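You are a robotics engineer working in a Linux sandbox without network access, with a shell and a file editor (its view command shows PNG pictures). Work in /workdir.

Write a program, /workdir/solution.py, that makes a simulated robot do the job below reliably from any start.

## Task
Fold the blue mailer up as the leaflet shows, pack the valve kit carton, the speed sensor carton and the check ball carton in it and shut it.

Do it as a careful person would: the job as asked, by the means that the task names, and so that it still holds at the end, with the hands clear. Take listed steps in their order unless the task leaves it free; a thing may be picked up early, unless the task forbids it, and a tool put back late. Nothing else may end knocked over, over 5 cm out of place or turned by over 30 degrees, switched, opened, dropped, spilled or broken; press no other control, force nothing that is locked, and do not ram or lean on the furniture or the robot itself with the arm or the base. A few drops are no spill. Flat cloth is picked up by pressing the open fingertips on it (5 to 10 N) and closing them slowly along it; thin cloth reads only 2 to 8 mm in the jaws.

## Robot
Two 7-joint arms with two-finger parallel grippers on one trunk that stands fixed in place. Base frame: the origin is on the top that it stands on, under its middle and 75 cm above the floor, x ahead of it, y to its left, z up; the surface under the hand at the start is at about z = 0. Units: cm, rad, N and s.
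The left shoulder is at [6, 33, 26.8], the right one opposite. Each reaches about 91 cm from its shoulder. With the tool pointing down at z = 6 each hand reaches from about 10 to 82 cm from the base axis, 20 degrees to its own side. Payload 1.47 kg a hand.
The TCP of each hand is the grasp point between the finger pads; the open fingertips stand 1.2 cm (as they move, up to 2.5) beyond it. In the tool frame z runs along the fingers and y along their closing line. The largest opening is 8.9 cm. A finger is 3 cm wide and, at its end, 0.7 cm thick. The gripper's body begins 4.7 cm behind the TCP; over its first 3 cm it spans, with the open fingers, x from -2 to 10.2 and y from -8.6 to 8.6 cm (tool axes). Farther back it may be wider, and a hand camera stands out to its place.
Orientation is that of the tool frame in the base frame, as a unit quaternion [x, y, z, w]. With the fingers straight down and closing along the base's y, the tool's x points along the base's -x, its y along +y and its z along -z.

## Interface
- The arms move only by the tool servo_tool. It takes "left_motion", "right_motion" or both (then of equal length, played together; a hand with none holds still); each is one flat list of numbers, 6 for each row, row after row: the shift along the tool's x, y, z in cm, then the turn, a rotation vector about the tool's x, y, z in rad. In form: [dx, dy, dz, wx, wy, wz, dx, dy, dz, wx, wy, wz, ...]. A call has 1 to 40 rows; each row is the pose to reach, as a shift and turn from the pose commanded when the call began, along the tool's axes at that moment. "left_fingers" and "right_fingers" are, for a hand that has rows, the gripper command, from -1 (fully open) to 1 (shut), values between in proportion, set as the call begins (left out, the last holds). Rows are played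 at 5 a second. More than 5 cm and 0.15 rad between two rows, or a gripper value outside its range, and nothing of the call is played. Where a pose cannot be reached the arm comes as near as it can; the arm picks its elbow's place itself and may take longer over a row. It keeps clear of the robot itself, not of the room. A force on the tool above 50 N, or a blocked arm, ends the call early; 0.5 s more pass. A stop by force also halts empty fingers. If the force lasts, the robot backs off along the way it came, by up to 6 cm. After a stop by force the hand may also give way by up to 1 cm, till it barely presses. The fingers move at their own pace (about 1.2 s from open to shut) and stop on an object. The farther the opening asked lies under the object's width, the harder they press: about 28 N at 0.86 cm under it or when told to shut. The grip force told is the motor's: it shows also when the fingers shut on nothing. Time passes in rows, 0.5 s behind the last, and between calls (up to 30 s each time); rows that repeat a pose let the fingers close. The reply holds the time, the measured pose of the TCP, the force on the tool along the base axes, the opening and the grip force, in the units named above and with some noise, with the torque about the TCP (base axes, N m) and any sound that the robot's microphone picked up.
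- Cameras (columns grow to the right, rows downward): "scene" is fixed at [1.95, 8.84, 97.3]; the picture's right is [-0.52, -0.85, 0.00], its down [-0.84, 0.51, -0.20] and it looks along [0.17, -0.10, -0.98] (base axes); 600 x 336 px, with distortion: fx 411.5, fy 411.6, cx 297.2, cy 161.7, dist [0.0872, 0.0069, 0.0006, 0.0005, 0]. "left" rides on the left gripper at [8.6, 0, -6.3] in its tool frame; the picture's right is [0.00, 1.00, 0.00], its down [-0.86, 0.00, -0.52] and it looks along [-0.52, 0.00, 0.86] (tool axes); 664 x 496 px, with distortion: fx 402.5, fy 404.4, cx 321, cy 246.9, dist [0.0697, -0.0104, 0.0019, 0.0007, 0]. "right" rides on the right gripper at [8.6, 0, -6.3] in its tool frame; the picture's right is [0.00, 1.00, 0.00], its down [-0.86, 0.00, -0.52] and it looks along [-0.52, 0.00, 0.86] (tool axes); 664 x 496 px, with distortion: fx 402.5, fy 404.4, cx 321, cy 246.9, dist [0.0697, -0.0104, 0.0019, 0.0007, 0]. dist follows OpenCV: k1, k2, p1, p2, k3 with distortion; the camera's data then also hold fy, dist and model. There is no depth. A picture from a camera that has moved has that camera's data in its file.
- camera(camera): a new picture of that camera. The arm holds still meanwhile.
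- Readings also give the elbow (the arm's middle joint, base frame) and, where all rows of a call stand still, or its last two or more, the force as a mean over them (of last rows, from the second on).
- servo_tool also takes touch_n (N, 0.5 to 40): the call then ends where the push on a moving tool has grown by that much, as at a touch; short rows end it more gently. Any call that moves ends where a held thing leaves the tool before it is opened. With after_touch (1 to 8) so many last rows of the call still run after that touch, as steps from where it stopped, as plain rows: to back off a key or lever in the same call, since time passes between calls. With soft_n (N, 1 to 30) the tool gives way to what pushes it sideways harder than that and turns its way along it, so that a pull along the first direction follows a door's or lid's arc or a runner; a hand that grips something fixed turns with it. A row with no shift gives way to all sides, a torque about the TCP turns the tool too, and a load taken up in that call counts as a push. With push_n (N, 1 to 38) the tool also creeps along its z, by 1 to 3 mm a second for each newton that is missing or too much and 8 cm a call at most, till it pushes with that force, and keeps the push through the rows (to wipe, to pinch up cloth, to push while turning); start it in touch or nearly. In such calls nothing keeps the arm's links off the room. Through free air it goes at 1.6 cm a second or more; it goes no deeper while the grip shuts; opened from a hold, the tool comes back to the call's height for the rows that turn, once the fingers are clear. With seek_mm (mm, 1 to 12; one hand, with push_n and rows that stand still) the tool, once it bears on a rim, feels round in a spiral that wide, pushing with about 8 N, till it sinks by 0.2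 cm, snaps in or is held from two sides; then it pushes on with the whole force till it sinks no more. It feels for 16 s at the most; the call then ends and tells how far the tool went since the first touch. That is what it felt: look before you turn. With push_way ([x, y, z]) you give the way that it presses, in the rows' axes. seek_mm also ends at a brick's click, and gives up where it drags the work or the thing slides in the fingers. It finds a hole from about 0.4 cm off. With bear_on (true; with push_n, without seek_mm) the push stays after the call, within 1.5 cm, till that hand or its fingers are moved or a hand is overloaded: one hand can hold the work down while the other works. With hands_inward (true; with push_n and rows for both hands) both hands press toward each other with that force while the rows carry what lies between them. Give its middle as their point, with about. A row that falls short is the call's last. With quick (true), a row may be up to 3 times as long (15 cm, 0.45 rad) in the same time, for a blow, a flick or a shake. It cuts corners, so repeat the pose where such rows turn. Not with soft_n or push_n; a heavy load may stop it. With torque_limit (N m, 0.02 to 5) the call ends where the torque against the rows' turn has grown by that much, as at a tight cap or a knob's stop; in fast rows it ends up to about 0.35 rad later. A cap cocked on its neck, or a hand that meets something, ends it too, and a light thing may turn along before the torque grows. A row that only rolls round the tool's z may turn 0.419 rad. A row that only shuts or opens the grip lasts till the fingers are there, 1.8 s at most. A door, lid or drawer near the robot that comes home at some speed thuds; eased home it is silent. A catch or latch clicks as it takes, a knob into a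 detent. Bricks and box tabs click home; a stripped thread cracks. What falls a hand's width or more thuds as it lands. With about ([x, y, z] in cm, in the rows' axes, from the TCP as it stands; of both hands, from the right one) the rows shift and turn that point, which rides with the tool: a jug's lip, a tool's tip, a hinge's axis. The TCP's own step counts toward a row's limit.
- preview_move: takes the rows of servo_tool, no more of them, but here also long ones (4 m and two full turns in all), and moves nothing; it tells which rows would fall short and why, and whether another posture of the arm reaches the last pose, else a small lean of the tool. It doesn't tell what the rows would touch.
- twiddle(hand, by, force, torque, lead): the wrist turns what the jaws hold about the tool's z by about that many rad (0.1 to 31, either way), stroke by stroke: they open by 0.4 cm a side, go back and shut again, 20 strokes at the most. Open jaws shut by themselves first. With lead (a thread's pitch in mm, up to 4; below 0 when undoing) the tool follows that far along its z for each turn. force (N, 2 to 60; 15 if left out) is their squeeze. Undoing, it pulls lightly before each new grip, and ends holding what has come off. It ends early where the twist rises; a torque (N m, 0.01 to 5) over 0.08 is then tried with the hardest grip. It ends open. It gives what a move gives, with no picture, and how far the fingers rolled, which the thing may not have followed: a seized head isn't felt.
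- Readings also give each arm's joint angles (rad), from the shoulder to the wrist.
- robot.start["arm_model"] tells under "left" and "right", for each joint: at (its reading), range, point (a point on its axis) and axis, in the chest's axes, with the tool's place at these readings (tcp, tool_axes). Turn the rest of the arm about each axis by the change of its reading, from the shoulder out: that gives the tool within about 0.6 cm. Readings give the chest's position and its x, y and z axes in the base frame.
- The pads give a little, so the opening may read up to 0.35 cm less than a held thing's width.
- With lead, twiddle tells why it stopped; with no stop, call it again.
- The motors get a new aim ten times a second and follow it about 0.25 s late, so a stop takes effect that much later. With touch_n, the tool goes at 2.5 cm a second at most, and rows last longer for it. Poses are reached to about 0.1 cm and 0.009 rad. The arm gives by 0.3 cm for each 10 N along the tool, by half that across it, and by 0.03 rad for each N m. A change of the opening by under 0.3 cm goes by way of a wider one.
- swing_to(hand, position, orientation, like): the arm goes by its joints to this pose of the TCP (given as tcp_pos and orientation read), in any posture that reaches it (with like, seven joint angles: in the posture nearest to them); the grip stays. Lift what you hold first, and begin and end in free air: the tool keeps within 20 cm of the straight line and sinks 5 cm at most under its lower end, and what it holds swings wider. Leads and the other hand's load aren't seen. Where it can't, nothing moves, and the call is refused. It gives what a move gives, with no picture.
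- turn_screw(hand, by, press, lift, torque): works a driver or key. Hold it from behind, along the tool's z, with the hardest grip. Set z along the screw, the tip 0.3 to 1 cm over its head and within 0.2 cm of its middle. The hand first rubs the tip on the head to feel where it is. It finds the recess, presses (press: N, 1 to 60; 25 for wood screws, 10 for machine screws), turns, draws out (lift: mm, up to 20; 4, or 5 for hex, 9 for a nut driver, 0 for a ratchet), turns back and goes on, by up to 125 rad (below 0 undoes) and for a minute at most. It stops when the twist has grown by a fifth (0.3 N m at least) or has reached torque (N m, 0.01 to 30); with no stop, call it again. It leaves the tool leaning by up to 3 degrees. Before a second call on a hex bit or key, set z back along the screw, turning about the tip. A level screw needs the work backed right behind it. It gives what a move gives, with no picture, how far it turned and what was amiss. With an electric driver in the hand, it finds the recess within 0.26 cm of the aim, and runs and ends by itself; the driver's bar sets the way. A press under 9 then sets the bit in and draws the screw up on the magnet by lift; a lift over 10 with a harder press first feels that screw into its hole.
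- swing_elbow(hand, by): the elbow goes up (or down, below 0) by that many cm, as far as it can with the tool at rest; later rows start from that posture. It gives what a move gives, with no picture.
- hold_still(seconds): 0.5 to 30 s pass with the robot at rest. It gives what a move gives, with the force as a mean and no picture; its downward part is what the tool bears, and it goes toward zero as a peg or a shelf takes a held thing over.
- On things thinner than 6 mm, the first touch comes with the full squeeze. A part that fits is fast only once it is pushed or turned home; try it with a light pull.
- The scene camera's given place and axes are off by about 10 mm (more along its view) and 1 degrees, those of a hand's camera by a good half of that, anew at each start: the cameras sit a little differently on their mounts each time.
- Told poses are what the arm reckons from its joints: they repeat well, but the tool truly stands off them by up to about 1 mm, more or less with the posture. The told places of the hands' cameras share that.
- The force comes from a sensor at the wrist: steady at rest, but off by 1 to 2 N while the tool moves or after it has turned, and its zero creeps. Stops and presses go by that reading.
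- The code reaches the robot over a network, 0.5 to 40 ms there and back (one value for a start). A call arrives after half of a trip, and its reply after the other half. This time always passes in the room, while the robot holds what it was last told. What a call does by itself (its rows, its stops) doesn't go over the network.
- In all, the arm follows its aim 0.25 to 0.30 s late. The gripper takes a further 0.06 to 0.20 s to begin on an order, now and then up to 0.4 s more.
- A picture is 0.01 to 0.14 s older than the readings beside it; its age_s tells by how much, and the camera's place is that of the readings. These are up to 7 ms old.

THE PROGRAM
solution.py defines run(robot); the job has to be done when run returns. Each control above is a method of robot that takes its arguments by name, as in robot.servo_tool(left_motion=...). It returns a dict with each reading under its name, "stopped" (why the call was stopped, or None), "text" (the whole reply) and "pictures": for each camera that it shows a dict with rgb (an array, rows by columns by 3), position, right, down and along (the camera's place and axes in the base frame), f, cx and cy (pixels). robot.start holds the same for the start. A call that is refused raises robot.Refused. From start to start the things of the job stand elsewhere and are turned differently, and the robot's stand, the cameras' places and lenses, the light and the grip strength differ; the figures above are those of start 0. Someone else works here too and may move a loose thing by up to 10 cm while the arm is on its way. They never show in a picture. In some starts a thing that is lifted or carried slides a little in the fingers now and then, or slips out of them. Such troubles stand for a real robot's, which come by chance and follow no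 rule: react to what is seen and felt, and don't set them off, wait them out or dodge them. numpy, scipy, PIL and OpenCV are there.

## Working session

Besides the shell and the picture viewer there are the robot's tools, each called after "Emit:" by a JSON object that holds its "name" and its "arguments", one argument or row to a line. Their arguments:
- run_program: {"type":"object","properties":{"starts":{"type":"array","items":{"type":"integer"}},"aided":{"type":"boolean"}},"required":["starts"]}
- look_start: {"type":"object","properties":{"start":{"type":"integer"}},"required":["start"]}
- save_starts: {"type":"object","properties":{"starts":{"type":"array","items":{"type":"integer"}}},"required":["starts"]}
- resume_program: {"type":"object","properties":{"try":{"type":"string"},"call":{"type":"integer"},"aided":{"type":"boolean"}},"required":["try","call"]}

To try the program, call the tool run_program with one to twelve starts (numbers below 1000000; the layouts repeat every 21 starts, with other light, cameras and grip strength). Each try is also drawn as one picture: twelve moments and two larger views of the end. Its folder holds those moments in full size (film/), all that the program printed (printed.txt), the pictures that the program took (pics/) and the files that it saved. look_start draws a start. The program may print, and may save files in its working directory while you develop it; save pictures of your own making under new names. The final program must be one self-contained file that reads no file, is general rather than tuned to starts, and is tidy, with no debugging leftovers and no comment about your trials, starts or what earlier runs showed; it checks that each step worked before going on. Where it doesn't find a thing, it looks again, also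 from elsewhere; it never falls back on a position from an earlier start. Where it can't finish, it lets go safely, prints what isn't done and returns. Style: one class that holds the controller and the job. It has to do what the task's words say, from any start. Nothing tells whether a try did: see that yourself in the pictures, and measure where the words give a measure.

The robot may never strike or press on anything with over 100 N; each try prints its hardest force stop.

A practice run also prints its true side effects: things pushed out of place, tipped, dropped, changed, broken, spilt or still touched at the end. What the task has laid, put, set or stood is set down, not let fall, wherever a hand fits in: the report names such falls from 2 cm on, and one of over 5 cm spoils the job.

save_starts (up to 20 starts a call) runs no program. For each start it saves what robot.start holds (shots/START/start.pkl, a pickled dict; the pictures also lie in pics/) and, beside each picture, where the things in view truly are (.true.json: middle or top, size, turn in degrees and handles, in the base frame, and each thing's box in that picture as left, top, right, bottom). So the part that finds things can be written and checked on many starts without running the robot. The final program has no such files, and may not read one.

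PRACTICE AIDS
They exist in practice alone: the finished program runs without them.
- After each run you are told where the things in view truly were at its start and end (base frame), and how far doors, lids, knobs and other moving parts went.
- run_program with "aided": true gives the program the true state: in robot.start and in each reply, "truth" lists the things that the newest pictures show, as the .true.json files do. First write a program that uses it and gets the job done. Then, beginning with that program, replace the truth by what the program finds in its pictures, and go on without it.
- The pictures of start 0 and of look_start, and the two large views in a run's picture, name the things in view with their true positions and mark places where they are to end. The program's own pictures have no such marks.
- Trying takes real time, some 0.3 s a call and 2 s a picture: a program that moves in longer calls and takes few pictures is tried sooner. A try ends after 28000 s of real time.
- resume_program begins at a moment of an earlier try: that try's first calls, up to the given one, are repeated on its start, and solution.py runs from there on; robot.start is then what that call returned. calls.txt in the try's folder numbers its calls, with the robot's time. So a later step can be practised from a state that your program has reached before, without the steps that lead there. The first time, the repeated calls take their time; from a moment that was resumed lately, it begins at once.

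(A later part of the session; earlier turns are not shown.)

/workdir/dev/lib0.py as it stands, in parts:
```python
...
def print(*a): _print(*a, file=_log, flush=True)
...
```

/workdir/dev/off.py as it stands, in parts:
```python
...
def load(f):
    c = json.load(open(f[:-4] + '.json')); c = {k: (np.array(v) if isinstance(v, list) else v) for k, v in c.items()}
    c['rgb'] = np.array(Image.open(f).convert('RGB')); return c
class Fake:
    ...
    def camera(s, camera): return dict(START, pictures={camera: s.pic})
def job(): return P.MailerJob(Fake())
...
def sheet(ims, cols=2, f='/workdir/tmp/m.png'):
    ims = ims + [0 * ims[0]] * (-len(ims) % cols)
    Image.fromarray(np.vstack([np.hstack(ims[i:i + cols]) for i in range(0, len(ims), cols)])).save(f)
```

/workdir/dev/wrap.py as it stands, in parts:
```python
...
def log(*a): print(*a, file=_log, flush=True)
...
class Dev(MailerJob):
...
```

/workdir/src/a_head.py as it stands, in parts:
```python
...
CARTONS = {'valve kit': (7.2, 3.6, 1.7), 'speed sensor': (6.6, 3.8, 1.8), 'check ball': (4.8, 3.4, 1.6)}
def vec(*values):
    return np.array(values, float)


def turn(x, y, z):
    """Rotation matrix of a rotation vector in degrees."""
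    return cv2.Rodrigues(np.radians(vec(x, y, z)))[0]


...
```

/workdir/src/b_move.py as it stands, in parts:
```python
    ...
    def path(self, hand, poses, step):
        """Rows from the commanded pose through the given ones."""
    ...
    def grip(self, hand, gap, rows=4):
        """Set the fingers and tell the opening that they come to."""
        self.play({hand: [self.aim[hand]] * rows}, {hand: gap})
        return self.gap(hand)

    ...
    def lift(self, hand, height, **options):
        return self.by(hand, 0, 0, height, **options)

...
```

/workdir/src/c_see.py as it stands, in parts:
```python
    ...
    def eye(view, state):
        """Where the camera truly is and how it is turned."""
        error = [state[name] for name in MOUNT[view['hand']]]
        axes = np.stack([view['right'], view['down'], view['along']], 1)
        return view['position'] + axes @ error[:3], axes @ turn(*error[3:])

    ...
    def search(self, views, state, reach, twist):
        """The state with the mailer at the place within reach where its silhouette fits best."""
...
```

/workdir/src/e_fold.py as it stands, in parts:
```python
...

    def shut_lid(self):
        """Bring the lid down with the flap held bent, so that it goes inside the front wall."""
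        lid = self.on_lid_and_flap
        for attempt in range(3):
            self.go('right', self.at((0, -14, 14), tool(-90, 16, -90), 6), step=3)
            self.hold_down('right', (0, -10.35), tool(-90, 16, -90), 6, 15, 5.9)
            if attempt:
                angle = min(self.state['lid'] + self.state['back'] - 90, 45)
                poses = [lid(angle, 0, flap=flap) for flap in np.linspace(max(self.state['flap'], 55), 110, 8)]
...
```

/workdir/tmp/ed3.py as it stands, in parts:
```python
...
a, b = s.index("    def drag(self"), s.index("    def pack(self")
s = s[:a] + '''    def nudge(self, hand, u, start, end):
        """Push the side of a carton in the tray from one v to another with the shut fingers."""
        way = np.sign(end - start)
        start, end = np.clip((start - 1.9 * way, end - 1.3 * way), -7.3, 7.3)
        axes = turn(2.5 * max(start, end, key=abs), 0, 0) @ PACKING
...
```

```bash
cd /workdir && for s in 64 65 66 67 68 69 70 71; do echo "## $s"; dev/c 074 $s 14 170 | awk '/shut_lid l|lift l/{printf "%s", $0; f=1; next} /~/{ if(f){ s=$0; l=""; fl=""; if (match(s,/lid -?[0-9]+/)) l=substr(s,RSTART,RLENGTH); if (match(s,/flap [0-9]+/)) fl=substr(s,RSTART,RLENGTH); print " | " l, fl; f=0}} ' | sed 's/shut_lid //g' | sed -n 3,9p | cut -c1-170; done
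```

```text
## 64
 374 l [-0.78 -0.02 10.28] F [-2 -1 4] g 5.78  | lid 41 flap 113
 376 l [-1.57 -0.05 8.13] F [0 -1 2] g 5.81  | lid 59 flap 114
 378 l [-2.7 0.03 7.55] F [1 0 3] g 5.71  | lid 83 flap 96
 380 lift l [-2.4 -0.07 6.59] F [0 -1 3] g 5.71 STOP8 TOUCH  | lid 91 flap 88
 382 l [-2.51 1.99 18.59] F [0 0 0] g 5.68  | lid 91 flap 88
 391 lift l [-2.89 11.22 26.13] F [0 0 0] g 6.67 
## 65
 362 l [-0.82 -0.06 10.23] F [-1 0 6] g 5.84  | lid 41 flap 112
 364 l [-1.64 -0.06 7.97] F [-1 -2 4] g 5.84  | lid 60 flap 114
 366 l [-2.29 0.07 8.04] F [-1 0 0] g 5.68 STOP5 LEFT 367 l [-2.73 -0.09 7.64] F [1 1 3] g 5.72  | lid 82 flap 97
 370 lift l [-2.42 -0.24 6.65] F [-1 -1 2] g 5.72 STOP8 TOUCH  | lid 91 flap 88
 372 l [-2.51 1.82 18.72] F [0 0 0] g 5.68  | lid 91 flap 88
 381 lift l [-3.02 11.26 26.08] F [0 0 0] g 6.68 
## 66
 363 l [-0.7 0 10.18] F [0 1 6] g 5.77  | lid 38 flap 117
 365 l [-1.56 -0.05 7.91] F [2 -3 3] g 5.74  | lid 59 flap 117
 367 l [-1.85 0.03 8.03] F [0 0 2] g 5.89 STOP3 LEFT 368 l [-2.11 0.07 8.19] F [0 0 1] g 5.77 STOP3 LEFT 369 l [-2.68 -0.05 7.53] F [0 3 4] g 5.77  | lid 83 flap 96
 373 lift l [-2.34 -0.14 6.62] F [0 0 2] g 5.77 STOP8 TOUCH  | lid 91 flap 88
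 375 l [-2.58 1.94 18.56] F [0 0 0] g 5.74  | lid 91 flap 88
 384 lift l [-2.87 11.2 26.1] F [0 0 0] g 6.73 
## 67
 430 l [-0.85 -0.08 10.28] F [-1 0 5] g 5.8  | lid 42 flap 112
 432 l [-1.66 -0.06 8.02] F [0 -2 2] g 5.85  | lid 61 flap 112
 434 l [-2.38 0.07 8] F [0 -1 -1] g 5.65 STOP5 LEFT 435 l [-2.66 -0.1 7.57] F [1 1 4] g 5.67  | lid 82 flap 97
 438 lift l [-2.26 -0.22 6.5] F [-1 -1 2] g 5.72 STOP8 TOUCH  | lid 91 flap 88
 440 l [-2.45 1.92 18.5] F [0 0 0] g 5.65  | lid 91 flap 88
 449 lift l [-2.94 11.06 26.17] F [0 0 0] g 6.65 
## 68
 361 l [-0.89 -0.02 9.99] F [-2 -1 3] g 5.79  | lid 48 flap 112
 363 l [-1.55 0.01 7.86] F [0 -2 3] g 5.76  | lid 62 flap 114
 365 l [-2.29 0.14 7.84] F [0 0 0] g 5.6 STOP5 LEFT 366 l [-2.75 -0.09 7.55] F [1 1 3] g 5.64  | lid 83 flap 96
 369 lift l [-2.47 -0.12 6.72] F [0 1 3] g 5.64 STOP7 TOUCH  | lid 91 flap 88
 371 l [-2.54 1.98 18.62] F [0 0 0] g 5.6  | lid 91 flap 88
 380 lift l [-2.87 10.96 26.05] F [0 0 0] g 6.59 
## 69
 387 l [-0.72 -0.04 10.13] F [-1 0 5] g 5.84  | lid 41 flap 113
 389 l [-1.56 -0.02 7.89] F [1 -2 3] g 5.84  | lid 60 flap 114
 391 l [-2.21 0.24 7.84] F [2 2 2] g 5.71 STOP5 LEFT 392 l [-2.79 -0.27 7.53] F [0 1 4] g 5.71  | lid 83 flap 96
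 395 lift l [-2.5 -0.31 6.61] F [0 0 3] g 5.71 STOP8 TOUCH  | lid 91 
 397 l [-2.67 1.76 18.6] F [0 0 0] g 5.67  | lid 91 
 406 lift l [-3.09 11.04 26.04] F [1 0 0] g 6.68 
## 70
 373 l [-0.69 -0.02 10.16] F [-1 0 5] g 5.8  | lid 42 flap 114
 375 l [-1.5 -0.07 7.94] F [0 -1 4] g 5.85  | lid 61 flap 114
 377 l [-2.68 0 7.38] F [1 1 5] g 5.68  | lid 84 flap 95
 379 lift l [-2.39 -0.09 6.62] F [-1 0 2] g 5.68 STOP7 TOUCH  | lid 91 flap 88
 381 l [-2.59 2 18.59] F [0 0 0] g 5.64  | lid 91 flap 88
 390 lift l [-2.85 11.24 26.05] F [0 0 0] g 6.65 
## 71
 370 l [-0.99 -0.04 10.26] F [-2 0 3] g 5.79  | lid 46 flap 109
 372 l [-1.57 0 8.15] F [-1 0 2] g 7.07  | lid 58 flap 106
 374 l [-2.34 -0.01 7.73] F [1 5 13] g 5.89 ERR 0.5/1  | lid 78 flap 100
 376 lift l [-2.28 -0.04 7.77] F [-4 2 8] g 5.76 STOP4 TOUCH  | lid 79 flap 99
 378 lift l [-2.18 -0.07 7.75] F [-5 6 12] g 5.73 STOP7 TOUCH  | lid 80 flap 98
 380 l [-2.23 -0.1 7.89] F [1 -1 2] g 5.73 STOP2 LEFT 381 l [-2.28 2 19.7] F [0 0 0] g 5.73  | lid 80 flap 98
 391 lift l [-2.8 11.23 26.14] F [0 0 0] g 6.72 
```

```bash
cd /workdir && ls runs/074_start74/pics | tail -22; ls runs/074_start71/pics | tail -24; dev/c 074 71 14 170 | tail -22
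```

```text
425_scene.json
425_scene.png
427_scene.json
427_scene.png
429_scene.json
429_scene.png
432_scene.json
432_scene.png
433_scene.json
433_scene.png
435_scene.json
435_scene.png
438_scene.json
438_scene.png
439_scene.json
439_scene.png
442_scene.json
442_scene.png
443_scene.json
443_scene.png
445_left.json
445_left.png
416_scene.json
416_scene.png
418_scene.json
418_scene.png
420_scene.json
420_scene.png
422_scene.json
422_scene.png
424_scene.json
424_scene.png
426_scene.json
426_scene.png
428_scene.json
428_scene.png
431_scene.json
431_scene.png
432_scene.json
432_scene.png
435_scene.json
435_scene.png
436_scene.json
436_scene.png
438_left.json
438_left.png
 374 shut_lid l [-2.34 -0.01 7.73] F [1 5 13] g 5.89 ERR 0.5/1 
 ~ ([24.5, -0.3, 0.2], -91.0) lid 78, Rwing 98, flap 100, front 90, Lwing 96
 376 lift l [-2.28 -0.04 7.77] F [-4 2 8] g 5.76 STOP4 TOUCH 
 ~ ([24.5, -0.3, 0.2], -92.0) lid 79, Rwing 99, flap 99, front 90, Lwing 96
 378 lift l [-2.18 -0.07 7.75] F [-5 6 12] g 5.73 STOP7 TOUCH 
 ~ ([24.5, -0.3, 0.2], -92.0) lid 80, Rwing 99, flap 98, front 90, Lwing 96
 380 shut_lid l [-2.23 -0.1 7.89] F [1 -1 2] g 5.73 STOP2 LEFT
 381 shut_lid l [-2.28 2 19.7] F [0 0 0] g 5.73 
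 ~ ([24.5, -0.3, 0.2], -92.0) Rwing 99, lid 80, flap 98, front 90, back 90
 ~ ([24.5, -0.3, 0.2], -92.0) Rwing 99, lid 80, flap 98, front 90, back 90
 384 shut_lid r [-0.1 -10.51 7.52] F [0 0 0] g 5.95 STOP3 LEFT
 385 shut_lid r [0 -22.05 17.3] F [-1 0 0] g 5.92 
 ~ ([24.5, -0.3, 0.2], -92.0) lid 80, flap 98, Lwing 96, front 90, Rwing 99, back 90
 ~ ([24.5, -0.3, 0.2], -92.0) lid 80, flap 98, Lwing 96, front 90, Rwing 99, back 90
 388 look l [-3.01 10.95 21.31] F [0 0 0] g 5.73 
* 389 locate OK [92 3] [24.53 -0.41 -1.27] err [-0.02 -0.11] front 91?, back 91?, lid 88/80, flap 100/98, Lfe 90/90?, Lbe 90?, Lwing 96/96?, Louter 90/90, Lstrip 82/81?, 
!!!!! Trouble('something in the tray keeps the lid from going right down') 
 390 grip l [-2.79 11.19 21.53] F [0 0 0] g 6.72 
 391 lift l [-2.8 11.23 26.14] F [0 0 0] g 6.72 
 392 grip r [-0.35 -21.79 17.52] F [0 0 0] g 6.91 
 393 lift r [-0.36 -21.78 26.13] F [-1 0 0] g 6.91 
end 770.9 16:51:33
```

```bash
cd /workdir && dev/c 074 71 14 170 | head -16; cat tmp/t5.py; grep -n "camera" runs/074_start71/calls.txt | tail -16 | head -8; grep -n "^ *37[0-5]" runs/074_start71/calls.txt | cut -c1-200
```

```text
===== 14 shut the lid call 360 t 736.2 16:50:42
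 361 shut_lid r [-0.09 -14.01 14.04] F [0 -1 0] g 5.92 
 ~ ([24.5, -0.3, 0.2], -92.0) flap 102, lid 5, Rwing 99, Lwing 96, back 90
 363 trace r [-0.04 -10.42 7.43] F [0 -1 -1] g 5.92 
 364 lift r [-0.01 -10.39 6.38] F [0 -1 1] g 5.95 STOP9 TOUCH
 365 push r [0.03 -10.24 6.32] F [-2 -3 15] g 6.11 
 366 shut_lid l [-0.97 -0.09 12.45] F [-1 -1 2] g 4.64 
 ~ ([24.5, -0.3, 0.2], -92.0) flap 99, Rwing 98, lid 37, Lwing 96, front 90
 368 shut_lid l [-1.06 -0.05 10.91] F [-1 -1 2] g 5.76 
 ~ ([24.5, -0.3, 0.2], -92.0) flap 104, Rwing 98, lid 42, Lwing 96, front 90
 370 shut_lid l [-0.99 -0.04 10.26] F [-2 0 3] g 5.79 
 ~ ([24.5, -0.3, 0.2], -92.0) flap 109, Rwing 98, lid 46, Lwing 96, front 90
 372 shut_lid l [-1.57 0 8.15] F [-1 0 2] g 7.07 
 ~ ([24.6, -0.3, 0.2], -92.0) flap 106, Rwing 98, lid 58, front 90, Lwing 96
 374 shut_lid l [-2.34 -0.01 7.73] F [1 5 13] g 5.89 ERR 0.5/1 
 ~ ([24.5, -0.3, 0.2], -91.0) lid 78, Rwing 98, flap 100, front 90, Lwing 96
import sys; sys.path.insert(0,'/workdir/dev')
from off import *
def pic(j,run,call):
    ts=sorted(glob.glob('/workdir/runs/%s/t[0-9]*.json'%run))
    allp=sorted(f for f in glob.glob('/workdir/runs/%s/pics/*.png'%run) if '/000_' not in f)
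    k=[int(os.path.basename(t)[1:-5]) for t in ts].index(int(call))
    j.robot.pic=load(allp[k]); v=j.picture('left' if 'left' in os.path.basename(allp[k]) else 'right'); v['file']=allp[k]
    d=json.load(open(ts[k])); v['state']=d['state']; v['T']={short(x['name']): x for x in d['truth'] or []}
    return v
if __name__=='__main__':
    j=job(); sheet([cv2.resize(pic(j,*a.split(':'))['rgb'],None,fx=.7,fy=.7) for a in sys.argv[1:]],3)
354:354 727.1 s camera
356:356 729.5 s camera
360:360 736.3 s camera
362:362 737.9 s camera
367:367 746.4 s camera
369:369 747.6 s camera
371:371 748.6 s camera
373:373 751.3 s camera
370:370 748.6 s servo_tool
371:371 748.6 s camera
372:372 751.2 s servo_tool
373:373 751.3 s camera
374:374 753.7 s servo_tool
375:375 753.7 s camera
```

```bash
cd /workdir && cat > tmp/t8.py <<'E'
import sys; sys.path.insert(0,'/workdir/dev')
from off import *
def f(run,call):
    ts=sorted(glob.glob('/workdir/runs/%s/t[0-9]*.json'%run))
    allp=sorted(f for f in glob.glob('/workdir/runs/%s/pics/*.png'%run) if '/000_' not in f)
    k=[int(os.path.basename(t)[1:-5]) for t in ts].index(int(call))
    v=load(allp[k]); d=json.load(open(ts[k])); j=job(); st=d['state']
    p=np.array([st['x'],st['y'],8.])-v['position']; x=p@v['right']/(p@v['along'])*v['f']+v['cx']; y=p@v['down']/(p@v['along'])*v['f']+v['cy']
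    im=cv2.getRectSubPix(np.ascontiguousarray(v['rgb']),(150,130),(float(x),float(y)))
    return cv2.resize(im,None,fx=3.4,fy=3.4,interpolation=cv2.INTER_CUBIC)
sheet([f(*a.split(':')) for a in sys.argv[1:]],3)
E
python3 tmp/t8.py 074_start71:371 074_start71:373 074_start71:375 074_start74:370 074_start74:372 074_start74:374
```

```text
(no output)
```

View /workdir/tmp/m.png

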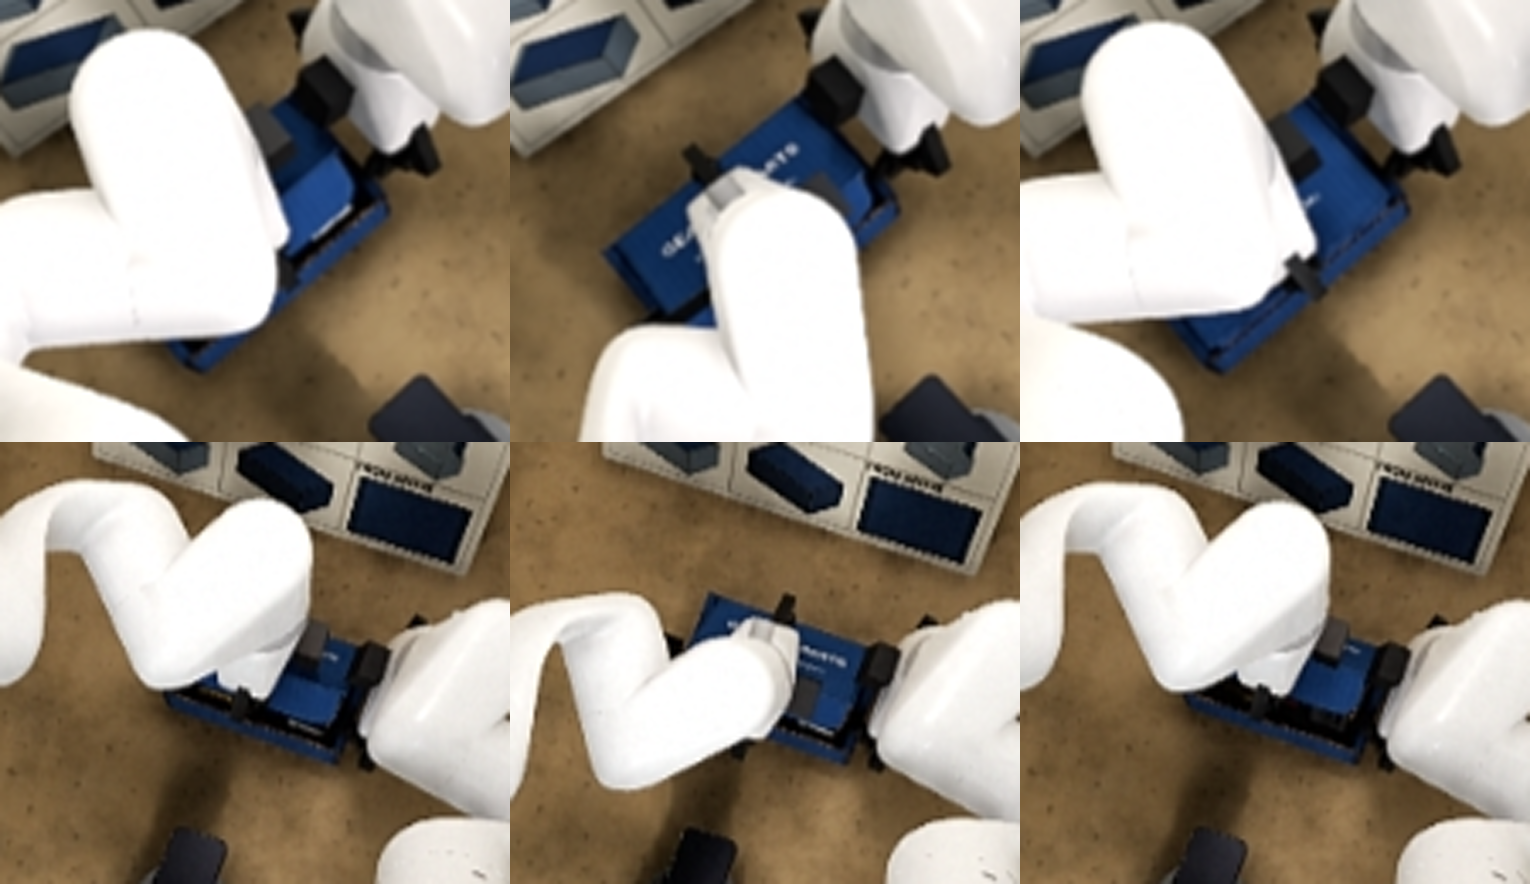

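```bash
cd /workdir && for s in 63 64 65 66 67 68 69 70 71 72 73 74; do echo "## $s: $(grep -h 'transport.*left the tool\|thud' runs/074_start$s/log.txt | sed -E 's/ +/ /g' | cut -c1-150 | head -4)"; done; echo; for s in 64 66 68 71 73 74; do echo "## $s"; awk '$1=="====="{on=($2==14)} on' runs/074_start$s/log.txt | grep "shut_lid:[0-9]* l" | sed -n 1,4p | sed -E 's/ +/ /g' | cut -c1-200; done; sed -n 1,3p runs/074_start74/calls.txt; tail -3 runs/074_start74/calls.txt
```

```text
## 63: 
## 64:  19 transport:788<park:805 r [ 8.94 -33.77 3.1 ] F [ 0. -0. 0.] g 2.81 stopped in row 7 (right hand): the held thing left the tool; the commanded pose
## 65: 
## 66: 
## 67: 
## 68: 
## 69:  18 transport:788<park:805 r [ 19.05 -54.44 1.66] F [-1. 1. 2.] g 2.76 stopped in row 19 (right hand): the held thing left the tool; the commanded pos
 298 transport:788<pack:883 r [ 5.93 -26.13 3.01] F [-0. 0. -0.] g 2.8 stopped in row 30 (right hand): the held thing left the tool; the commanded pos
## 70: 
## 71: 
## 72: 
## 73: 
## 74: 

## 64
 370 shut_lid:1375 l [-0.84 -0.03 12.51] F [-1. 0. 4.] g 4.72 
 372 shut_lid:1376 l [-0.95 0.03 10.85] F [-2. -0. 3.] g 5.71 
 374 shut_lid:1379 l [-0.78 -0.02 10.28] F [-2. -1. 4.] g 5.78 
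 376 shut_lid:1380 l [-1.57 -0.05 8.13] F [-0. -1. 2.] g 5.81 
## 66
 359 shut_lid:1375 l [-0.96 -0.09 12.48] F [ 0. -1. 4.] g 4.77 
 361 shut_lid:1376 l [-0.85 0.05 10.65] F [-0. 0. 4.] g 5.61 
 363 shut_lid:1379 l [-0.7 -0. 10.18] F [-0. 1. 6.] g 5.77 
 365 shut_lid:1380 l [-1.56 -0.05 7.91] F [ 2. -3. 3.] g 5.74 
## 68
 357 shut_lid:1375 l [-1.1 -0.07 12.54] F [-1. -0. 3.] g 4.64 ERR 0.4/1 J[-0.14 -0.51 1.17 2.46 0.58 0.98 2.17] 
 359 shut_lid:1376 l [-0.93 -0.02 10.72] F [-2. -1. 3.] g 5.79 
 361 shut_lid:1379 l [-0.89 -0.02 9.99] F [-2. -1. 3.] g 5.79 
 363 shut_lid:1380 l [-1.55 0.01 7.86] F [ 0. -2. 3.] g 5.76 
## 71
 366 shut_lid:1375 l [-0.97 -0.09 12.45] F [-1. -1. 2.] g 4.64 
 368 shut_lid:1376 l [-1.06 -0.05 10.91] F [-1. -1. 2.] g 5.76 
 370 shut_lid:1379 l [-0.99 -0.04 10.26] F [-2. -0. 3.] g 5.79 
 372 shut_lid:1380 l [-1.57 -0. 8.15] F [-1. -0. 2.] g 7.07 
## 73
 362 shut_lid:1375 l [-0.9 -0.06 12.57] F [-0. -0. 5.] g 4.77 
 364 shut_lid:1376 l [-0.88 0.03 10.74] F [0. 2. 6.] g 5.89 
 366 shut_lid:1379 l [-0.72 -0.05 10.16] F [-1. -0. 7.] g 5.89 
 368 shut_lid:1380 l [-1.68 -0.08 7.88] F [-1. -1. 4.] g 5.89 
## 74
 365 shut_lid:1375 l [-1.03 -0.07 12.47] F [-1. 0. 3.] g 4.64 
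 367 shut_lid:1376 l [-0.93 -0.04 10.78] F [-2. -0. 3.] g 5.79 
 369 shut_lid:1379 l [-0.78 -0.07 10.05] F [-2. -0. 3.] g 5.79 
 371 shut_lid:1380 l [-1.14 0.01 8.46] F [5. 3. 8.] g 6.4 stopped in row 7 (left hand): TOUCH was asked; the commanded pose now lies on the row's line, as far along as 
1 2.8 s servo_tool
2 5.8 s swing_to
3 9.6 s servo_tool
398 766.0 s servo_tool
399 767.8 s servo_tool
400 769.4 s servo_tool
```

```bash
cd /workdir && cat dev/tr.py; python3 dev/tr.py 074 64 65 66 67 68 69 70 71 73 74; for s in 71 73 68; do echo "## $s"; for k in 10 11 12; do dev/c 074 $s $k | grep -B1 "nudge" | grep -v "^--" | cut -c1-70; dev/c 074 $s $k | grep "trace" | tail -4 | cut -c1-70; done; done | head -70
```

```text
"""dev/tr.py RUN START..: cartons in the tray frame at the last picture that shows them"""
import json,glob,sys,numpy as np
for s in sys.argv[2:]:
    last={}
    for f in sorted(glob.glob('/workdir/runs/%s_start%s/t[0-9]*.json'%(sys.argv[1],s))):
        T={x['name']:x for x in json.load(open(f))['truth'] or []}
        m=T.get('blue mailer')
        if not m: continue
        a=np.radians(m['yaw']+90); R=np.array([[np.cos(a),-np.sin(a)],[np.sin(a),np.cos(a)]])
        for k,v in T.items():
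            if k.endswith('carton') and 'goal' not in k: last[k[:5]]=(int(f[-8:-5]),np.round((np.array(v['centre'][:2])-m['centre'][:2])@R,1).tolist(),v['centre'][2],round((v['yaw']-m['yaw'])%180-90))
    print(s,last)
64 {'valve': (389, [0.4, 5.6], 1.2, 0), 'speed': (389, [0.4, -5.3], 1.2, 1), 'check': (389, [0.5, 0.2], 1.1, 0)}
65 {'valve': (379, [0.2, 5.1], 1.2, 3), 'speed': (379, [0.4, -4.7], 1.2, 1), 'check': (379, [0.5, 0.1], 1.1, 0)}
66 {'valve': (382, [0.3, 5.1], 1.2, 0), 'speed': (382, [0.5, -5.0], 1.2, 0), 'check': (382, [0.5, 0.2], 1.1, 0)}
67 {'valve': (447, [0.2, 5.3], 1.2, 0), 'speed': (447, [0.1, -5.4], 1.2, 0), 'check': (447, [0.5, 0.0], 1.1, 0)}
68 {'valve': (378, [0.6, 5.4], 1.2, 0), 'speed': (378, [0.4, -5.3], 1.2, 0), 'check': (378, [0.5, 0.2], 1.1, 0)}
69 {'valve': (404, [0.4, 5.1], 1.2, 0), 'speed': (404, [0.6, -5.0], 1.2, 0), 'check': (404, [0.8, 0.0], 1.1, 1)}
70 {'valve': (388, [0.5, 5.1], 1.2, 0), 'speed': (388, [0.7, -4.6], 1.2, 1), 'check': (388, [0.4, 0.2], 1.1, 0)}
71 {'valve': (389, [0.2, 5.3], 1.2, 0), 'speed': (389, [0.4, -5.3], 1.2, 0), 'check': (389, [0.3, 0.2], 1.1, 0)}
73 {'valve': (383, [0.7, 5.5], 1.2, 0), 'speed': (383, [0.3, -5.3], 1.2, 0), 'check': (383, [0.5, 0.2], 1.1, 0)}
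74 {'valve': (396, [0.9, 5.1], 1.2, 0), 'speed': (396, [0.3, -5.0], 1.2, -1), 'check': (396, [0.8, 0.2], 1.1, -1)}
## 71
 238 trace l [0.58 1.99 0.87] F [0 0 0] g 0.0 
 239 nudge l [0.53 1.74 8.86] F [0 0 0] g 0.0 
 236 trace l [0.51 -1.08 4.51] F [0 0 0] g 0.0 
 237 trace l [0.6 -1.11 0.87] F [0 0 0] g 0.0 
 238 trace l [0.58 1.99 0.87] F [0 0 0] g 0.0 
 240 trace l [-2.15 0.03 12.94] F [0 0 0] g 0.0 
 283 trace r [0.52 -1.62 0.91] F [0 0 0] g 0.0 
 284 nudge r [0.5 -1.22 8.96] F [0 0 0] g 0.0 
 281 trace r [0.49 1.29 4.53] F [0 0 0] g 0.0 
 282 trace r [0.46 1.26 0.89] F [0 0 0] g 0.0 
 283 trace r [0.52 -1.62 0.91] F [0 0 0] g 0.0 
 285 trace r [-2.04 -0.07 12.96] F [0 0 0] g 0.0 
 298 trace r [-2 -0.02 13.02] F [0 0 0] g 0.0 
## 73
 237 trace l [0.79 2.13 0.92] F [0 0 0] g 0.0 
 238 nudge l [0.86 1.67 8.92] F [0 0 0] g 0.0 
 235 trace l [0.9 -0.99 4.52] F [0 0 0] g 0.0 
 236 trace l [0.83 -0.98 0.89] F [0 0 0] g 0.0 
 237 trace l [0.79 2.13 0.92] F [0 0 0] g 0.0 
 239 trace l [-1.83 -0.05 13.09] F [0 0 0] g 0.0 
 259 trace r [0.5 -1.69 0.89] F [0 0 -1] g 0.0 
 260 nudge r [0.55 -1.3 8.83] F [0 0 0] g 0.0 
 257 trace r [0.53 1.09 4.41] F [0 0 0] g 0.0 
 258 trace r [0.51 1.11 0.9] F [0 0 0] g 0.0 
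 259 trace r [0.5 -1.69 0.89] F [0 0 -1] g 0.0 
 261 trace r [-2.01 0.04 12.98] F [0 0 0] g 0.0 
 294 trace r [-2.03 -0.03 12.95] F [0 0 0] g 0.0 
## 68
 252 trace l [0.68 2.06 0.9] F [0 0 0] g 0.0 
 253 nudge l [0.7 1.78 8.92] F [0 0 0] g 0.0 
 250 trace l [0.71 -1.08 4.47] F [0 0 0] g 0.0 
 251 trace l [0.71 -1.01 0.87] F [0 0 0] g 0.0 
 252 trace l [0.68 2.06 0.9] F [0 0 0] g 0.0 
 254 trace l [-2.12 0.08 12.99] F [0 0 0] g 0.0 
 274 trace r [0.57 -1.62 0.9] F [0 0 0] g 0.0 
 275 nudge r [0.44 -1.29 8.93] F [0 0 0] g 0.0 
 272 trace r [0.56 1.32 4.54] F [0 0 0] g 0.0 
 273 trace r [0.5 1.28 0.96] F [0 0 0] g 0.0 
 274 trace r [0.57 -1.62 0.9] F [0 0 0] g 0.0 
 276 trace r [-2.08 -0.08 13.03] F [0 0 0] g 0.0 
 289 trace r [-2.05 0.01 13.08] F [0 0 0] g 0.0 
```

```bash
cd /workdir && cat > dev/tr2.py <<'E'
import json,glob,sys,numpy as np,re
for s in sys.argv[2:]:
    d='/workdir/runs/%s_start%s/'%(sys.argv[1],s); L=open(d+'log.txt').read()
    a0=int(re.search(r'===== 10 .* call (\d+)',L).group(1)); m=re.search(r'===== 13 .* call (\d+)',L); a1=int(m.group(1)) if m else 999
    out=[]
    for f in sorted(glob.glob(d+'t[0-9]*.json')):
        n=int(f[-8:-5])
        if not a0<n<=a1: continue
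        T={x['name']:x for x in json.load(open(f))['truth'] or []}
        m=T.get('blue mailer')
        if not m: continue
        a=np.radians(m['yaw']+90); R=np.array([[np.cos(a),-np.sin(a)],[np.sin(a),np.cos(a)]])
        r={k[0]:round(float(((np.array(v['centre'][:2])-m['centre'][:2])@R)[1]),1) for k,v in T.items() if k.endswith('carton') and 'goal' not in k}
        r={k:v for k,v in r.items() if abs(v)<9}
        if r: out.append('%d '%n+' '.join('%s%+.1f'%kv for kv in sorted(r.items(),reverse=True)))
    print(s,' | '.join(out))
E
python3 dev/tr2.py 074 64 65 66 67 68 69 70 71 73 74; dev/c 074 71 12 | tail -12; dev/c 074 70 12 | tail -12
```

```text
64 261 v+2.5 | 267 v+5.2 | 272 v+5.2 | 283 v+5.2 s-2.4 | 289 v+5.2 s-4.8 | 292 v+5.2 s-4.8 | 302 v+5.5 s-5.2 c+0.2
65 250 v+2.5 | 256 v+5.1 | 261 v+5.1 | 272 v+5.1 s-2.5 | 278 v+5.1 s-4.7 | 281 v+5.1 s-4.7 | 291 v+5.1 s-4.7 c+0.2
66 237 v+2.4 | 243 v+5.0 | 248 v+5.0 | 259 v+5.1 s-2.7 | 265 v+5.1 s-4.8 | 268 v+5.1 | 270 v+5.1 | 279 v+5.1 | 281 v+5.1 | 291 v+5.1 s-5.1 c+0.1
67 264 v+2.5 | 270 v+5.2 | 275 v+5.2 | 286 v+5.2 s-2.5 | 292 v+5.2 s-4.9 | 296 v+5.2 s-4.9 | 303 v+5.2 s-4.9 | 305 v+5.2 s-4.9 | 307 v+5.2 s-4.9 | 309 v+5.2 s-4.9 | 311 v+5.2 s-4.9 | 312 v+5.2 s-4.9 | 316 v+5.2 s-4.9 | 325 v+5.1 s-4.9 | 327 v+5.1 s-4.9 | 336 v+5.1 s-4.9 | 340 v+5.1 s-4.9 | 349 v+5.1 s-4.9 | 359 v+5.3 s-5.4 c+0.0
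68 249 v+2.6 | 255 v+5.1 | 260 v+5.1 | 271 v+5.1 s-2.5 | 277 v+5.1 s-4.7 | 280 v+5.1 s-4.7 | 290 v+5.4 s-5.2 c+0.2
69 260 v+2.5 | 266 v+5.1 | 271 v+5.1 | 273 v+5.1 | 284 v+5.1 s-2.6 | 290 v+5.1 s-4.8 | 294 v+5.1 s-4.8 | 303 v+5.1 s-4.8 | 305 v+5.1 s-4.8 | 316 v+5.1 s-4.9 c-0.1
70 260 v+2.5 | 266 v+5.1 | 271 v+5.1 | 282 v+5.1 s-2.5 | 288 v+5.1 s-4.7 | 291 v+5.1 s-4.7 | 302 v+5.1 s-4.7 c+0.2
71 235 v+2.5 | 241 v+5.0 | 246 v+5.0 | 255 v+5.0 | 257 v+5.0 | 263 v+5.0 | 269 v+5.0 | 280 v+5.0 s-2.5 | 286 v+5.0 s-4.7 | 289 v+5.0 | 299 v+5.3 s-5.4 c+0.2
73 234 v+2.6 | 240 v+5.2 | 245 v+5.2 | 256 v+5.2 s-2.7 | 262 v+5.2 s-4.8 | 265 v+5.2 s-4.8 | 272 v+5.2 s-4.8 | 274 v+5.2 s-4.8 | 283 v+5.2 s-4.8 | 285 v+5.2 s-4.8 | 295 v+5.6 s-5.2 c+0.2
74 257 v+2.4 | 263 v+5.0 | 268 v+5.0 | 279 v+5.0 s-2.5 | 285 v+5.0 s-4.8 | 288 v+5.0 s-4.8 | 298 v+5.1 s-5.0 c+0.2
* 289 cartons check [28.15 -38.67] 72 m0.02 e0.1 z0.8
 290 pick r [2.85 -38.58 4.03] F [0 -3 0] g 5.95 
 291 pick r [2.9 -38.56 0.91] F [0 0 0] g 5.95 
 292 grip r [2.9 -38.61 0.58] F [0 0 0] g 3.39 
 293 transport r [0.39 0.17 4.5] F [1 3 -1] g 3.39 
 294 lift r [0.39 0.17 1.19] F [0 0 0] g 3.39 STOP13 TOUCH
 295 grip r [0.39 0.18 1.28] F [0 0 0] g 4.19 
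 296 lift r [0.35 0.16 3.83] F [0 0 0] g 4.19 
 297 lift r [0.31 0.14 11.06] F [0 0 0] g 4.19 
 298 trace r [-2 -0.02 13.02] F [0 0 0] g 0.0 
* 299 locate OK [111 11] [25.13 0.02 0.18] err [0.03 0.04] front 87/86, back 84/84?, lid -0/0?, flap 5/4?, Lfe 90?, Lbe 90/89?, Lo
 300 pack r [1.39 -22.04 17.11] F [0 0 0] g 0.0 
 292 pick r [1.81 -37.97 4.03] F [1 0 -1] g 6.04 
 293 pick r [1.84 -37.99 0.92] F [0 0 -1] g 6.04 
 294 grip r [1.81 -37.94 0.54] F [0 0 -1] g 3.4 
 295 transport r [1.1 -19.72 2.99] F [-1 0 0] g 3.4 
 296 transport r [0.36 0.16 4.51] F [-1 0 0] g 3.4 
 297 lift r [0.37 0.15 1.33] F [0 0 1] g 3.4 STOP13 TOUCH
 298 grip r [0.36 0.15 1.4] F [0 0 0] g 4.2 
 299 lift r [0.34 0.11 3.89] F [0 0 0] g 4.2 
 300 lift r [0.35 0.16 11.01] F [0 0 0] g 4.2 
 301 trace r [-1.97 -0.01 13.06] F [0 0 0] g 0.0 
* 302 locate OK [111 9] [25.06 0 0.02] err [0.06 0.02] front 87/86, back 85/85?, lid 1/0?, flap 5/4?, Lfe 90/89?, Lbe 90/89?, Lout
 303 pack r [1.57 -22.03 17.06] F [0 1 -1] g 0.0 
```

```bash
cd /workdir
cat > dev/x.py <<'E'
def resume(robot, f):
    j = Dev(robot); d = pickle.load(open(f, 'rb')); d.pop('n'); d.pop('aim')
    for k, v in d.items(): setattr(j, k, v)
    return j
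def truth(j):
    T = j.robot.T; m = T['blue mailer']; R = turn(0, 0, m['yaw'] + 90)[:2, :2]
    log('  T', m['centre'], m['yaw'], *[(n[:5], np.round((vec(*T[n]['centre'][:2]) - m['centre'][:2]) @ R, 1), T[n]['yaw']) for n in CARTONS if n in T])
def run(robot):
    j = resume(robot, '/workdir/runs/074_start71/step12.pkl')
    j.robot.camera(camera='right'); truth(j)
    j.grip('right', 4.2, 3)
    j.robot.camera(camera='right'); truth(j)
    j.lift('right', 2.5)
    j.robot.camera(camera='right'); truth(j)
    j.lift('right', 7, step=3)
    j.robot.camera(camera='right'); truth(j)
E
dev/b dev dev/x.py
```

```text
(no output)
```

Emit:
{"name": "resume_program", "arguments": {
  "try": "074_start71",
  "call": 294,
  "aided": true
}}

```text
start 71: the program ran to its end; ended at 647 s after 7 calls; force stops 0; side effects: none; picture: runs/075_start71/film.png
truly, at the start (base frame, cm): blue mailer middle [5.9, -16.9, 0.2], turned -78.0 degrees; valve kit carton middle [25.3, 8.0, 0.9], turned 21.0 degrees; blue mailer inside top [6.3, -16.9, 0.3], turned -78.0 degrees; speed sensor carton middle [18.5, -43.2, 0.9], turned 104.0 degrees; check ball carton middle [28.2, -38.7, 0.8], turned -108.0 degrees; leaflet middle [49.6, -12.9, 13.3], turned -96.0 degrees; blue mailer tuck flap middle [30.3, -11.9, 0.2], turned to 0.0 degrees (shut 90.0, open 0.0); blue mailer left lid wing middle [20.4, -3.2, 0.2], turned to 0.0 degrees (shut 90.0, open 0.0); blue mailer lid middle [22.5, -13.5, 0.2], turned to 0.0 degrees (shut 90.0, open 0.0)
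truly, at the end (base frame, cm): blue mailer middle [25.1, 0.0, 0.2], turned -90.0 degrees; valve kit carton middle [25.4, 5.3, 1.2], turned 180.0 degrees; blue mailer inside top [25.5, 0.0, 0.3], turned -90.0 degrees; speed sensor carton middle [25.4, -5.4, 1.2], turned -180.0 degrees; check ball carton middle [25.4, 0.2, 1.1], turned 0.0 degrees; blue mailer lid middle [31.7, 0.0, 11.6], turned to 0.4 degrees (shut 90.0, open 0.0); blue mailer tuck flap middle [32.3, 0.0, 19.6], turned to 4.3 degrees (shut 90.0, open 0.0); blue mailer left wall top middle [25.1, 9.0, 6.5], turned to 81.0 degrees (shut 90.0, open 0.0); blue mailer right wall top middle [25.2, -9.0, 6.5], turned to 78.5 degrees (shut 90.0, open 0.0); blue mailer front wall middle [19.5, 0.0, 3.3], turned to 86.0 degrees (shut 90.0, open 0.0); blue mailer back wall middle [30.9, 0.0, 3.3], turned to 84.0 degrees (shut 90.0, open 0.0); blue mailer left lid wing middle [31.7, 10.5, 11.7], turned to 0.1 degrees (shut 90.0, open 0.0); blue mailer right lid wing middle [31.7, -10.5, 11.7], turned to 0.2 degrees (shut 90.0, open 0.0); blue mailer left inner wall middle [25.1, 8.6, 3.5], turned to 98.3 degrees (shut 90.0, open 0.0); blue mailer right inner wall middle [25.2, -8.6, 3.5], turned to 100.7 degrees (shut 90.0, open 0.0); blue mailer left outer wall middle [25.1, 9.4, 3.3], turned to 89.6 degrees (shut 90.0, open 0.0)
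truly, parts that move: blue mailer tuck flap turns from 90 (shut) to 0 (open) degrees: 0 at the start, 0 to 89.6 on the way, 4.3 at the end; blue mailer left lid wing turns from 90 (shut) to 0 (open) degrees: 0 at the start, 0 to 0.3 on the way, 0.1 at the end; blue mailer lid turns from 90 (shut) to 0 (open) degrees: 0 at the start, -0.1 to 4.8 on the way, 0.4 at the end; blue mailer right lid wing turns from 90 (shut) to 0 (open) degrees: 0 at the start, 0 to 0.4 on the way, 0.2 at the end; blue mailer right back ear turns from 90 (shut) to 0 (open) degrees: -0 at the start, -30.9 to 146.6 on the way, 89.4 at the end; blue mailer back wall turns from 90 (shut) to 0 (open) degrees: -0 at the start, -0 to 148.7 on the way, 84 at the end; blue mailer right outer wall turns from 90 (shut) to 0 (open) degrees: 0 at the start, 0 to 90.3 on the way, 89.6 at the end; blue mailer right inner wall turns from 90 (shut) to 0 (open) degrees: -0 at the start, -0 to 109.5 on the way, 100.7 at the end
```

```bash
cd /workdir; cat runs/075_start71/log.txt | cut -c1-200; tail -8 runs/075_start71/calls.txt; ls runs/075_start71/pics
```

```text
  T [25.1, 0.0, 0.2] -90.0 ('valve', array([0.3, 5. ]), -180.0) ('check', array([0.3, 0.2]), 0.0)
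  2 grip:242 r [0.37 0.21 1.28] F [-0.  0. -0.] g 4.19   
  T [25.1, 0.0, 0.2] -90.0 ('valve', array([0.3, 5.3]), 180.0) ('check', array([0.3, 0.2]), 0.0)
  4 lift:250 r [0.36 0.17 3.8 ] F [ 0.  0. -0.] g 4.19   
  T [25.1, 0.0, 0.2] -90.0 ('valve', array([0.3, 5.3]), 180.0) ('speed', array([ 0.3, -5.4]), -180.0) ('check', array([0.3, 0.2]), 0.0)
  6 lift:250 r [ 0.34  0.13 10.82] F [ 0.  0. -0.] g 4.19   
  T [25.1, 0.0, 0.2] -90.0 ('valve', array([0.3, 5.3]), 180.0) ('speed', array([ 0.3, -5.4]), -180.0) ('check', array([0.3, 0.2]), 0.0)
294 643.0 s servo_tool
295 643.0 s camera
296 644.4 s servo_tool
297 644.4 s camera
298 645.4 s servo_tool
299 645.4 s camera
300 646.6 s servo_tool
301 646.6 s camera
344_right.json
344_right.png
346_right.json
346_right.png
348_right.json
348_right.png
350_right.json
350_right.png
```

```bash
cd /workdir && cat > dev/xh.py <<'E'
def resume(robot, f):
    j = Dev(robot); d = pickle.load(open('/workdir/runs/' + f, 'rb')); d.pop('n'); d.pop('aim')
    for k, v in d.items(): setattr(j, k, v)
    return j
def truth(j, cam='right'):
    j.robot.camera(camera=cam)
    T = j.robot.T; m = T['blue mailer']; R = turn(0, 0, m['yaw'] + 90)[:2, :2]
    log('  T', m['centre'], m['yaw'], *[(n[:5], np.round((vec(*T[n]['centre'][:2]) - m['centre'][:2]) @ R, 1), T[n]['yaw']) for n in CARTONS if n in T])
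E
cat > dev/xb <<'E'
#!/bin/bash
cd /workdir; cat dev/xh.py dev/x.py > tmp/xx.py; dev/b dev tmp/xx.py
E
chmod +x dev/xb
cat > dev/x.py <<'E'
def run(robot):
    j = resume(robot, '074_start71/step12.pkl')
    j.grip('right', 3.8, 3)
    j.lift('right', 2.5); truth(j)
E
dev/xb
```

```text
(no output)
```

Emit:
{"name": "resume_program", "arguments": {
  "try": "074_start71",
  "call": 294,
  "aided": true
}}

```text
start 71: the program ran to its end; ended at 646 s after 3 calls; force stops 0; side effects: none; picture: runs/076_start71/film.png
truly, at the start (base frame, cm): blue mailer middle [5.9, -16.9, 0.2], turned -78.0 degrees; valve kit carton middle [25.3, 8.0, 0.9], turned 21.0 degrees; blue mailer inside top [6.3, -16.9, 0.3], turned -78.0 degrees; speed sensor carton middle [18.5, -43.2, 0.9], turned 104.0 degrees; check ball carton middle [28.2, -38.7, 0.8], turned -108.0 degrees; leaflet middle [49.6, -12.9, 13.3], turned -96.0 degrees; blue mailer tuck flap middle [30.3, -11.9, 0.2], turned to 0.0 degrees (shut 90.0, open 0.0); blue mailer left lid wing middle [20.4, -3.2, 0.2], turned to 0.0 degrees (shut 90.0, open 0.0); blue mailer lid middle [22.5, -13.5, 0.2], turned to 0.0 degrees (shut 90.0, open 0.0)
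truly, at the end (base frame, cm): blue mailer middle [25.1, 0.0, 0.2], turned -90.0 degrees; valve kit carton middle [25.4, 5.1, 1.2], turned -180.0 degrees; blue mailer inside top [25.5, 0.0, 0.3], turned -90.0 degrees; speed sensor carton middle [25.4, -5.3, 1.2], turned -179.0 degrees; check ball carton middle [25.4, 0.2, 1.1], turned 0.0 degrees; blue mailer front wall middle [19.5, 0.0, 3.3], turned to 86.0 degrees (shut 90.0, open 0.0); blue mailer back wall middle [30.9, 0.0, 3.3], turned to 84.0 degrees (shut 90.0, open 0.0); blue mailer lid middle [31.7, 0.0, 11.6], turned to 0.4 degrees (shut 90.0, open 0.0); blue mailer left wall top middle [25.1, 9.0, 6.5], turned to 81.0 degrees (shut 90.0, open 0.0); blue mailer left inner wall middle [25.1, 8.6, 3.5], turned to 98.3 degrees (shut 90.0, open 0.0); blue mailer right inner wall middle [25.2, -8.6, 3.5], turned to 100.7 degrees (shut 90.0, open 0.0); blue mailer left outer wall middle [25.1, 9.4, 3.3], turned to 89.6 degrees (shut 90.0, open 0.0); blue mailer left back ear middle [28.4, 9.0, 3.4], turned to 89.4 degrees (shut 90.0, open 0.0); blue mailer right front ear middle [21.9, -9.0, 3.3], turned to 89.5 degrees (shut 90.0, open 0.0); blue mailer right back ear middle [28.5, -9.0, 3.4], turned to 89.4 degrees (shut 90.0, open 0.0); blue mailer left lid wing middle [31.7, 10.5, 11.7], turned to 0.1 degrees (shut 90.0, open 0.0)
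truly, parts that move: blue mailer tuck flap turns from 90 (shut) to 0 (open) degrees: 0 at the start, 0 to 0 on the way, 0 at the end; blue mailer left lid wing turns from 90 (shut) to 0 (open) degrees: 0 at the start, 0 to 0.1 on the way, 0.1 at the end; blue mailer lid turns from 90 (shut) to 0 (open) degrees: 0 at the start, 0 to 0.4 on the way, 0.4 at the end; blue mailer front wall turns from 90 (shut) to 0 (open) degrees: 86 at the start, 86 to 86 on the way, 86 at the end; blue mailer back wall turns from 90 (shut) to 0 (open) degrees: 84 at the start, 84 to 84 on the way, 84 at the end; blue mailer left inner wall turns from 90 (shut) to 0 (open) degrees: 98.3 at the start, 98.3 to 98.3 on the way, 98.3 at the end; blue mailer right inner wall turns from 90 (shut) to 0 (open) degrees: 100.7 at the start, 100.7 to 100.7 on the way, 100.7 at the end; blue mailer left outer wall turns from 90 (shut) to 0 (open) degrees: 89.6 at the start, 89.6 to 89.6 on the way, 89.6 at the end
```

```bash
cd /workdir; cat runs/076_start71/log.txt | cut -c1-200; tail -4 runs/076_start71/calls.txt
```

```text
  1 grip:242 r [0.37 0.2  1.27] F [ 0.  0. -0.] g 3.81   
  2 lift:250 r [0.37 0.19 3.78] F [ 0.  0. -0.] g 3.81   
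  T [25.1, 0.0, 0.2] -90.0 ('valve', array([0.3, 5.1]), -180.0) ('speed', array([ 0.3, -5.3]), -179.0) ('check', array([0.3, 0.2]), 0.0)
294 643.0 s servo_tool
295 644.5 s servo_tool
296 645.5 s servo_tool
297 645.5 s camera
```

```bash
cd /workdir && cat > dev/x.py <<'E'
def run(robot):
    j = resume(robot, '074_start71/step12.pkl')
    truth(j, 'scene')
    j.lift('right', 3); truth(j)
    j.lift('right', -2.4, step=.3); j.grip('right', 4.2, 3); truth(j); truth(j, 'scene')
    j.lift('right', 2.5); truth(j)
E
dev/xb
```

```text
(no output)
```

Emit:
{"name": "resume_program", "arguments": {
  "try": "074_start71",
  "call": 294,
  "aided": true
}}

```text
start 71: the program ran to its end; ended at 649 s after 9 calls; force stops 0; side effects: none; picture: runs/077_start71/film.png
truly, at the start (base frame, cm): blue mailer middle [5.9, -16.9, 0.2], turned -78.0 degrees; valve kit carton middle [25.3, 8.0, 0.9], turned 21.0 degrees; blue mailer inside top [6.3, -16.9, 0.3], turned -78.0 degrees; speed sensor carton middle [18.5, -43.2, 0.9], turned 104.0 degrees; check ball carton middle [28.2, -38.7, 0.8], turned -108.0 degrees; leaflet middle [49.6, -12.9, 13.3], turned -96.0 degrees; blue mailer tuck flap middle [30.3, -11.9, 0.2], turned to 0.0 degrees (shut 90.0, open 0.0); blue mailer left lid wing middle [20.4, -3.2, 0.2], turned to 0.0 degrees (shut 90.0, open 0.0); blue mailer lid middle [22.5, -13.5, 0.2], turned to 0.0 degrees (shut 90.0, open 0.0)
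truly, at the end (base frame, cm): blue mailer middle [25.1, 0.0, 0.2], turned -90.0 degrees; valve kit carton middle [25.4, 5.0, 1.2], turned -180.0 degrees; blue mailer inside top [25.5, 0.0, 0.3], turned -90.0 degrees; speed sensor carton middle [25.4, -4.8, 1.2], turned -180.0 degrees; check ball carton middle [25.4, 0.1, 1.1], turned 0.0 degrees; blue mailer front wall middle [19.5, 0.0, 3.3], turned to 86.0 degrees (shut 90.0, open 0.0); blue mailer back wall middle [30.9, 0.0, 3.3], turned to 84.0 degrees (shut 90.0, open 0.0); blue mailer lid middle [31.7, 0.0, 11.6], turned to 0.4 degrees (shut 90.0, open 0.0); blue mailer left wall top middle [25.1, 9.0, 6.5], turned to 81.0 degrees (shut 90.0, open 0.0); blue mailer right wall top middle [25.2, -9.0, 6.5], turned to 78.5 degrees (shut 90.0, open 0.0); blue mailer left inner wall middle [25.1, 8.6, 3.5], turned to 98.3 degrees (shut 90.0, open 0.0); blue mailer right inner wall middle [25.2, -8.6, 3.5], turned to 100.7 degrees (shut 90.0, open 0.0); blue mailer left outer wall middle [25.1, 9.4, 3.3], turned to 89.6 degrees (shut 90.0, open 0.0); blue mailer left back ear middle [28.4, 9.0, 3.4], turned to 89.4 degrees (shut 90.0, open 0.0); blue mailer right front ear middle [21.9, -9.0, 3.3], turned to 89.5 degrees (shut 90.0, open 0.0); blue mailer right back ear middle [28.5, -9.0, 3.4], turned to 89.4 degrees (shut 90.0, open 0.0)
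truly, parts that move: blue mailer tuck flap turns from 90 (shut) to 0 (open) degrees: 0 at the start, 0 to 0 on the way, 0 at the end; blue mailer left lid wing turns from 90 (shut) to 0 (open) degrees: 0 at the start, 0 to 0.1 on the way, 0.1 at the end; blue mailer lid turns from 90 (shut) to 0 (open) degrees: 0 at the start, 0 to 0.4 on the way, 0.4 at the end; blue mailer front wall turns from 90 (shut) to 0 (open) degrees: 86 at the start, 86 to 86 on the way, 86 at the end; blue mailer back wall turns from 90 (shut) to 0 (open) degrees: 84 at the start, 84 to 84 on the way, 84 at the end; blue mailer left inner wall turns from 90 (shut) to 0 (open) degrees: 98.3 at the start, 98.3 to 98.3 on the way, 98.3 at the end; blue mailer right inner wall turns from 90 (shut) to 0 (open) degrees: 100.7 at the start, 100.7 to 100.7 on the way, 100.7 at the end; blue mailer left outer wall turns from 90 (shut) to 0 (open) degrees: 89.6 at the start, 89.6 to 89.6 on the way, 89.6 at the end
```

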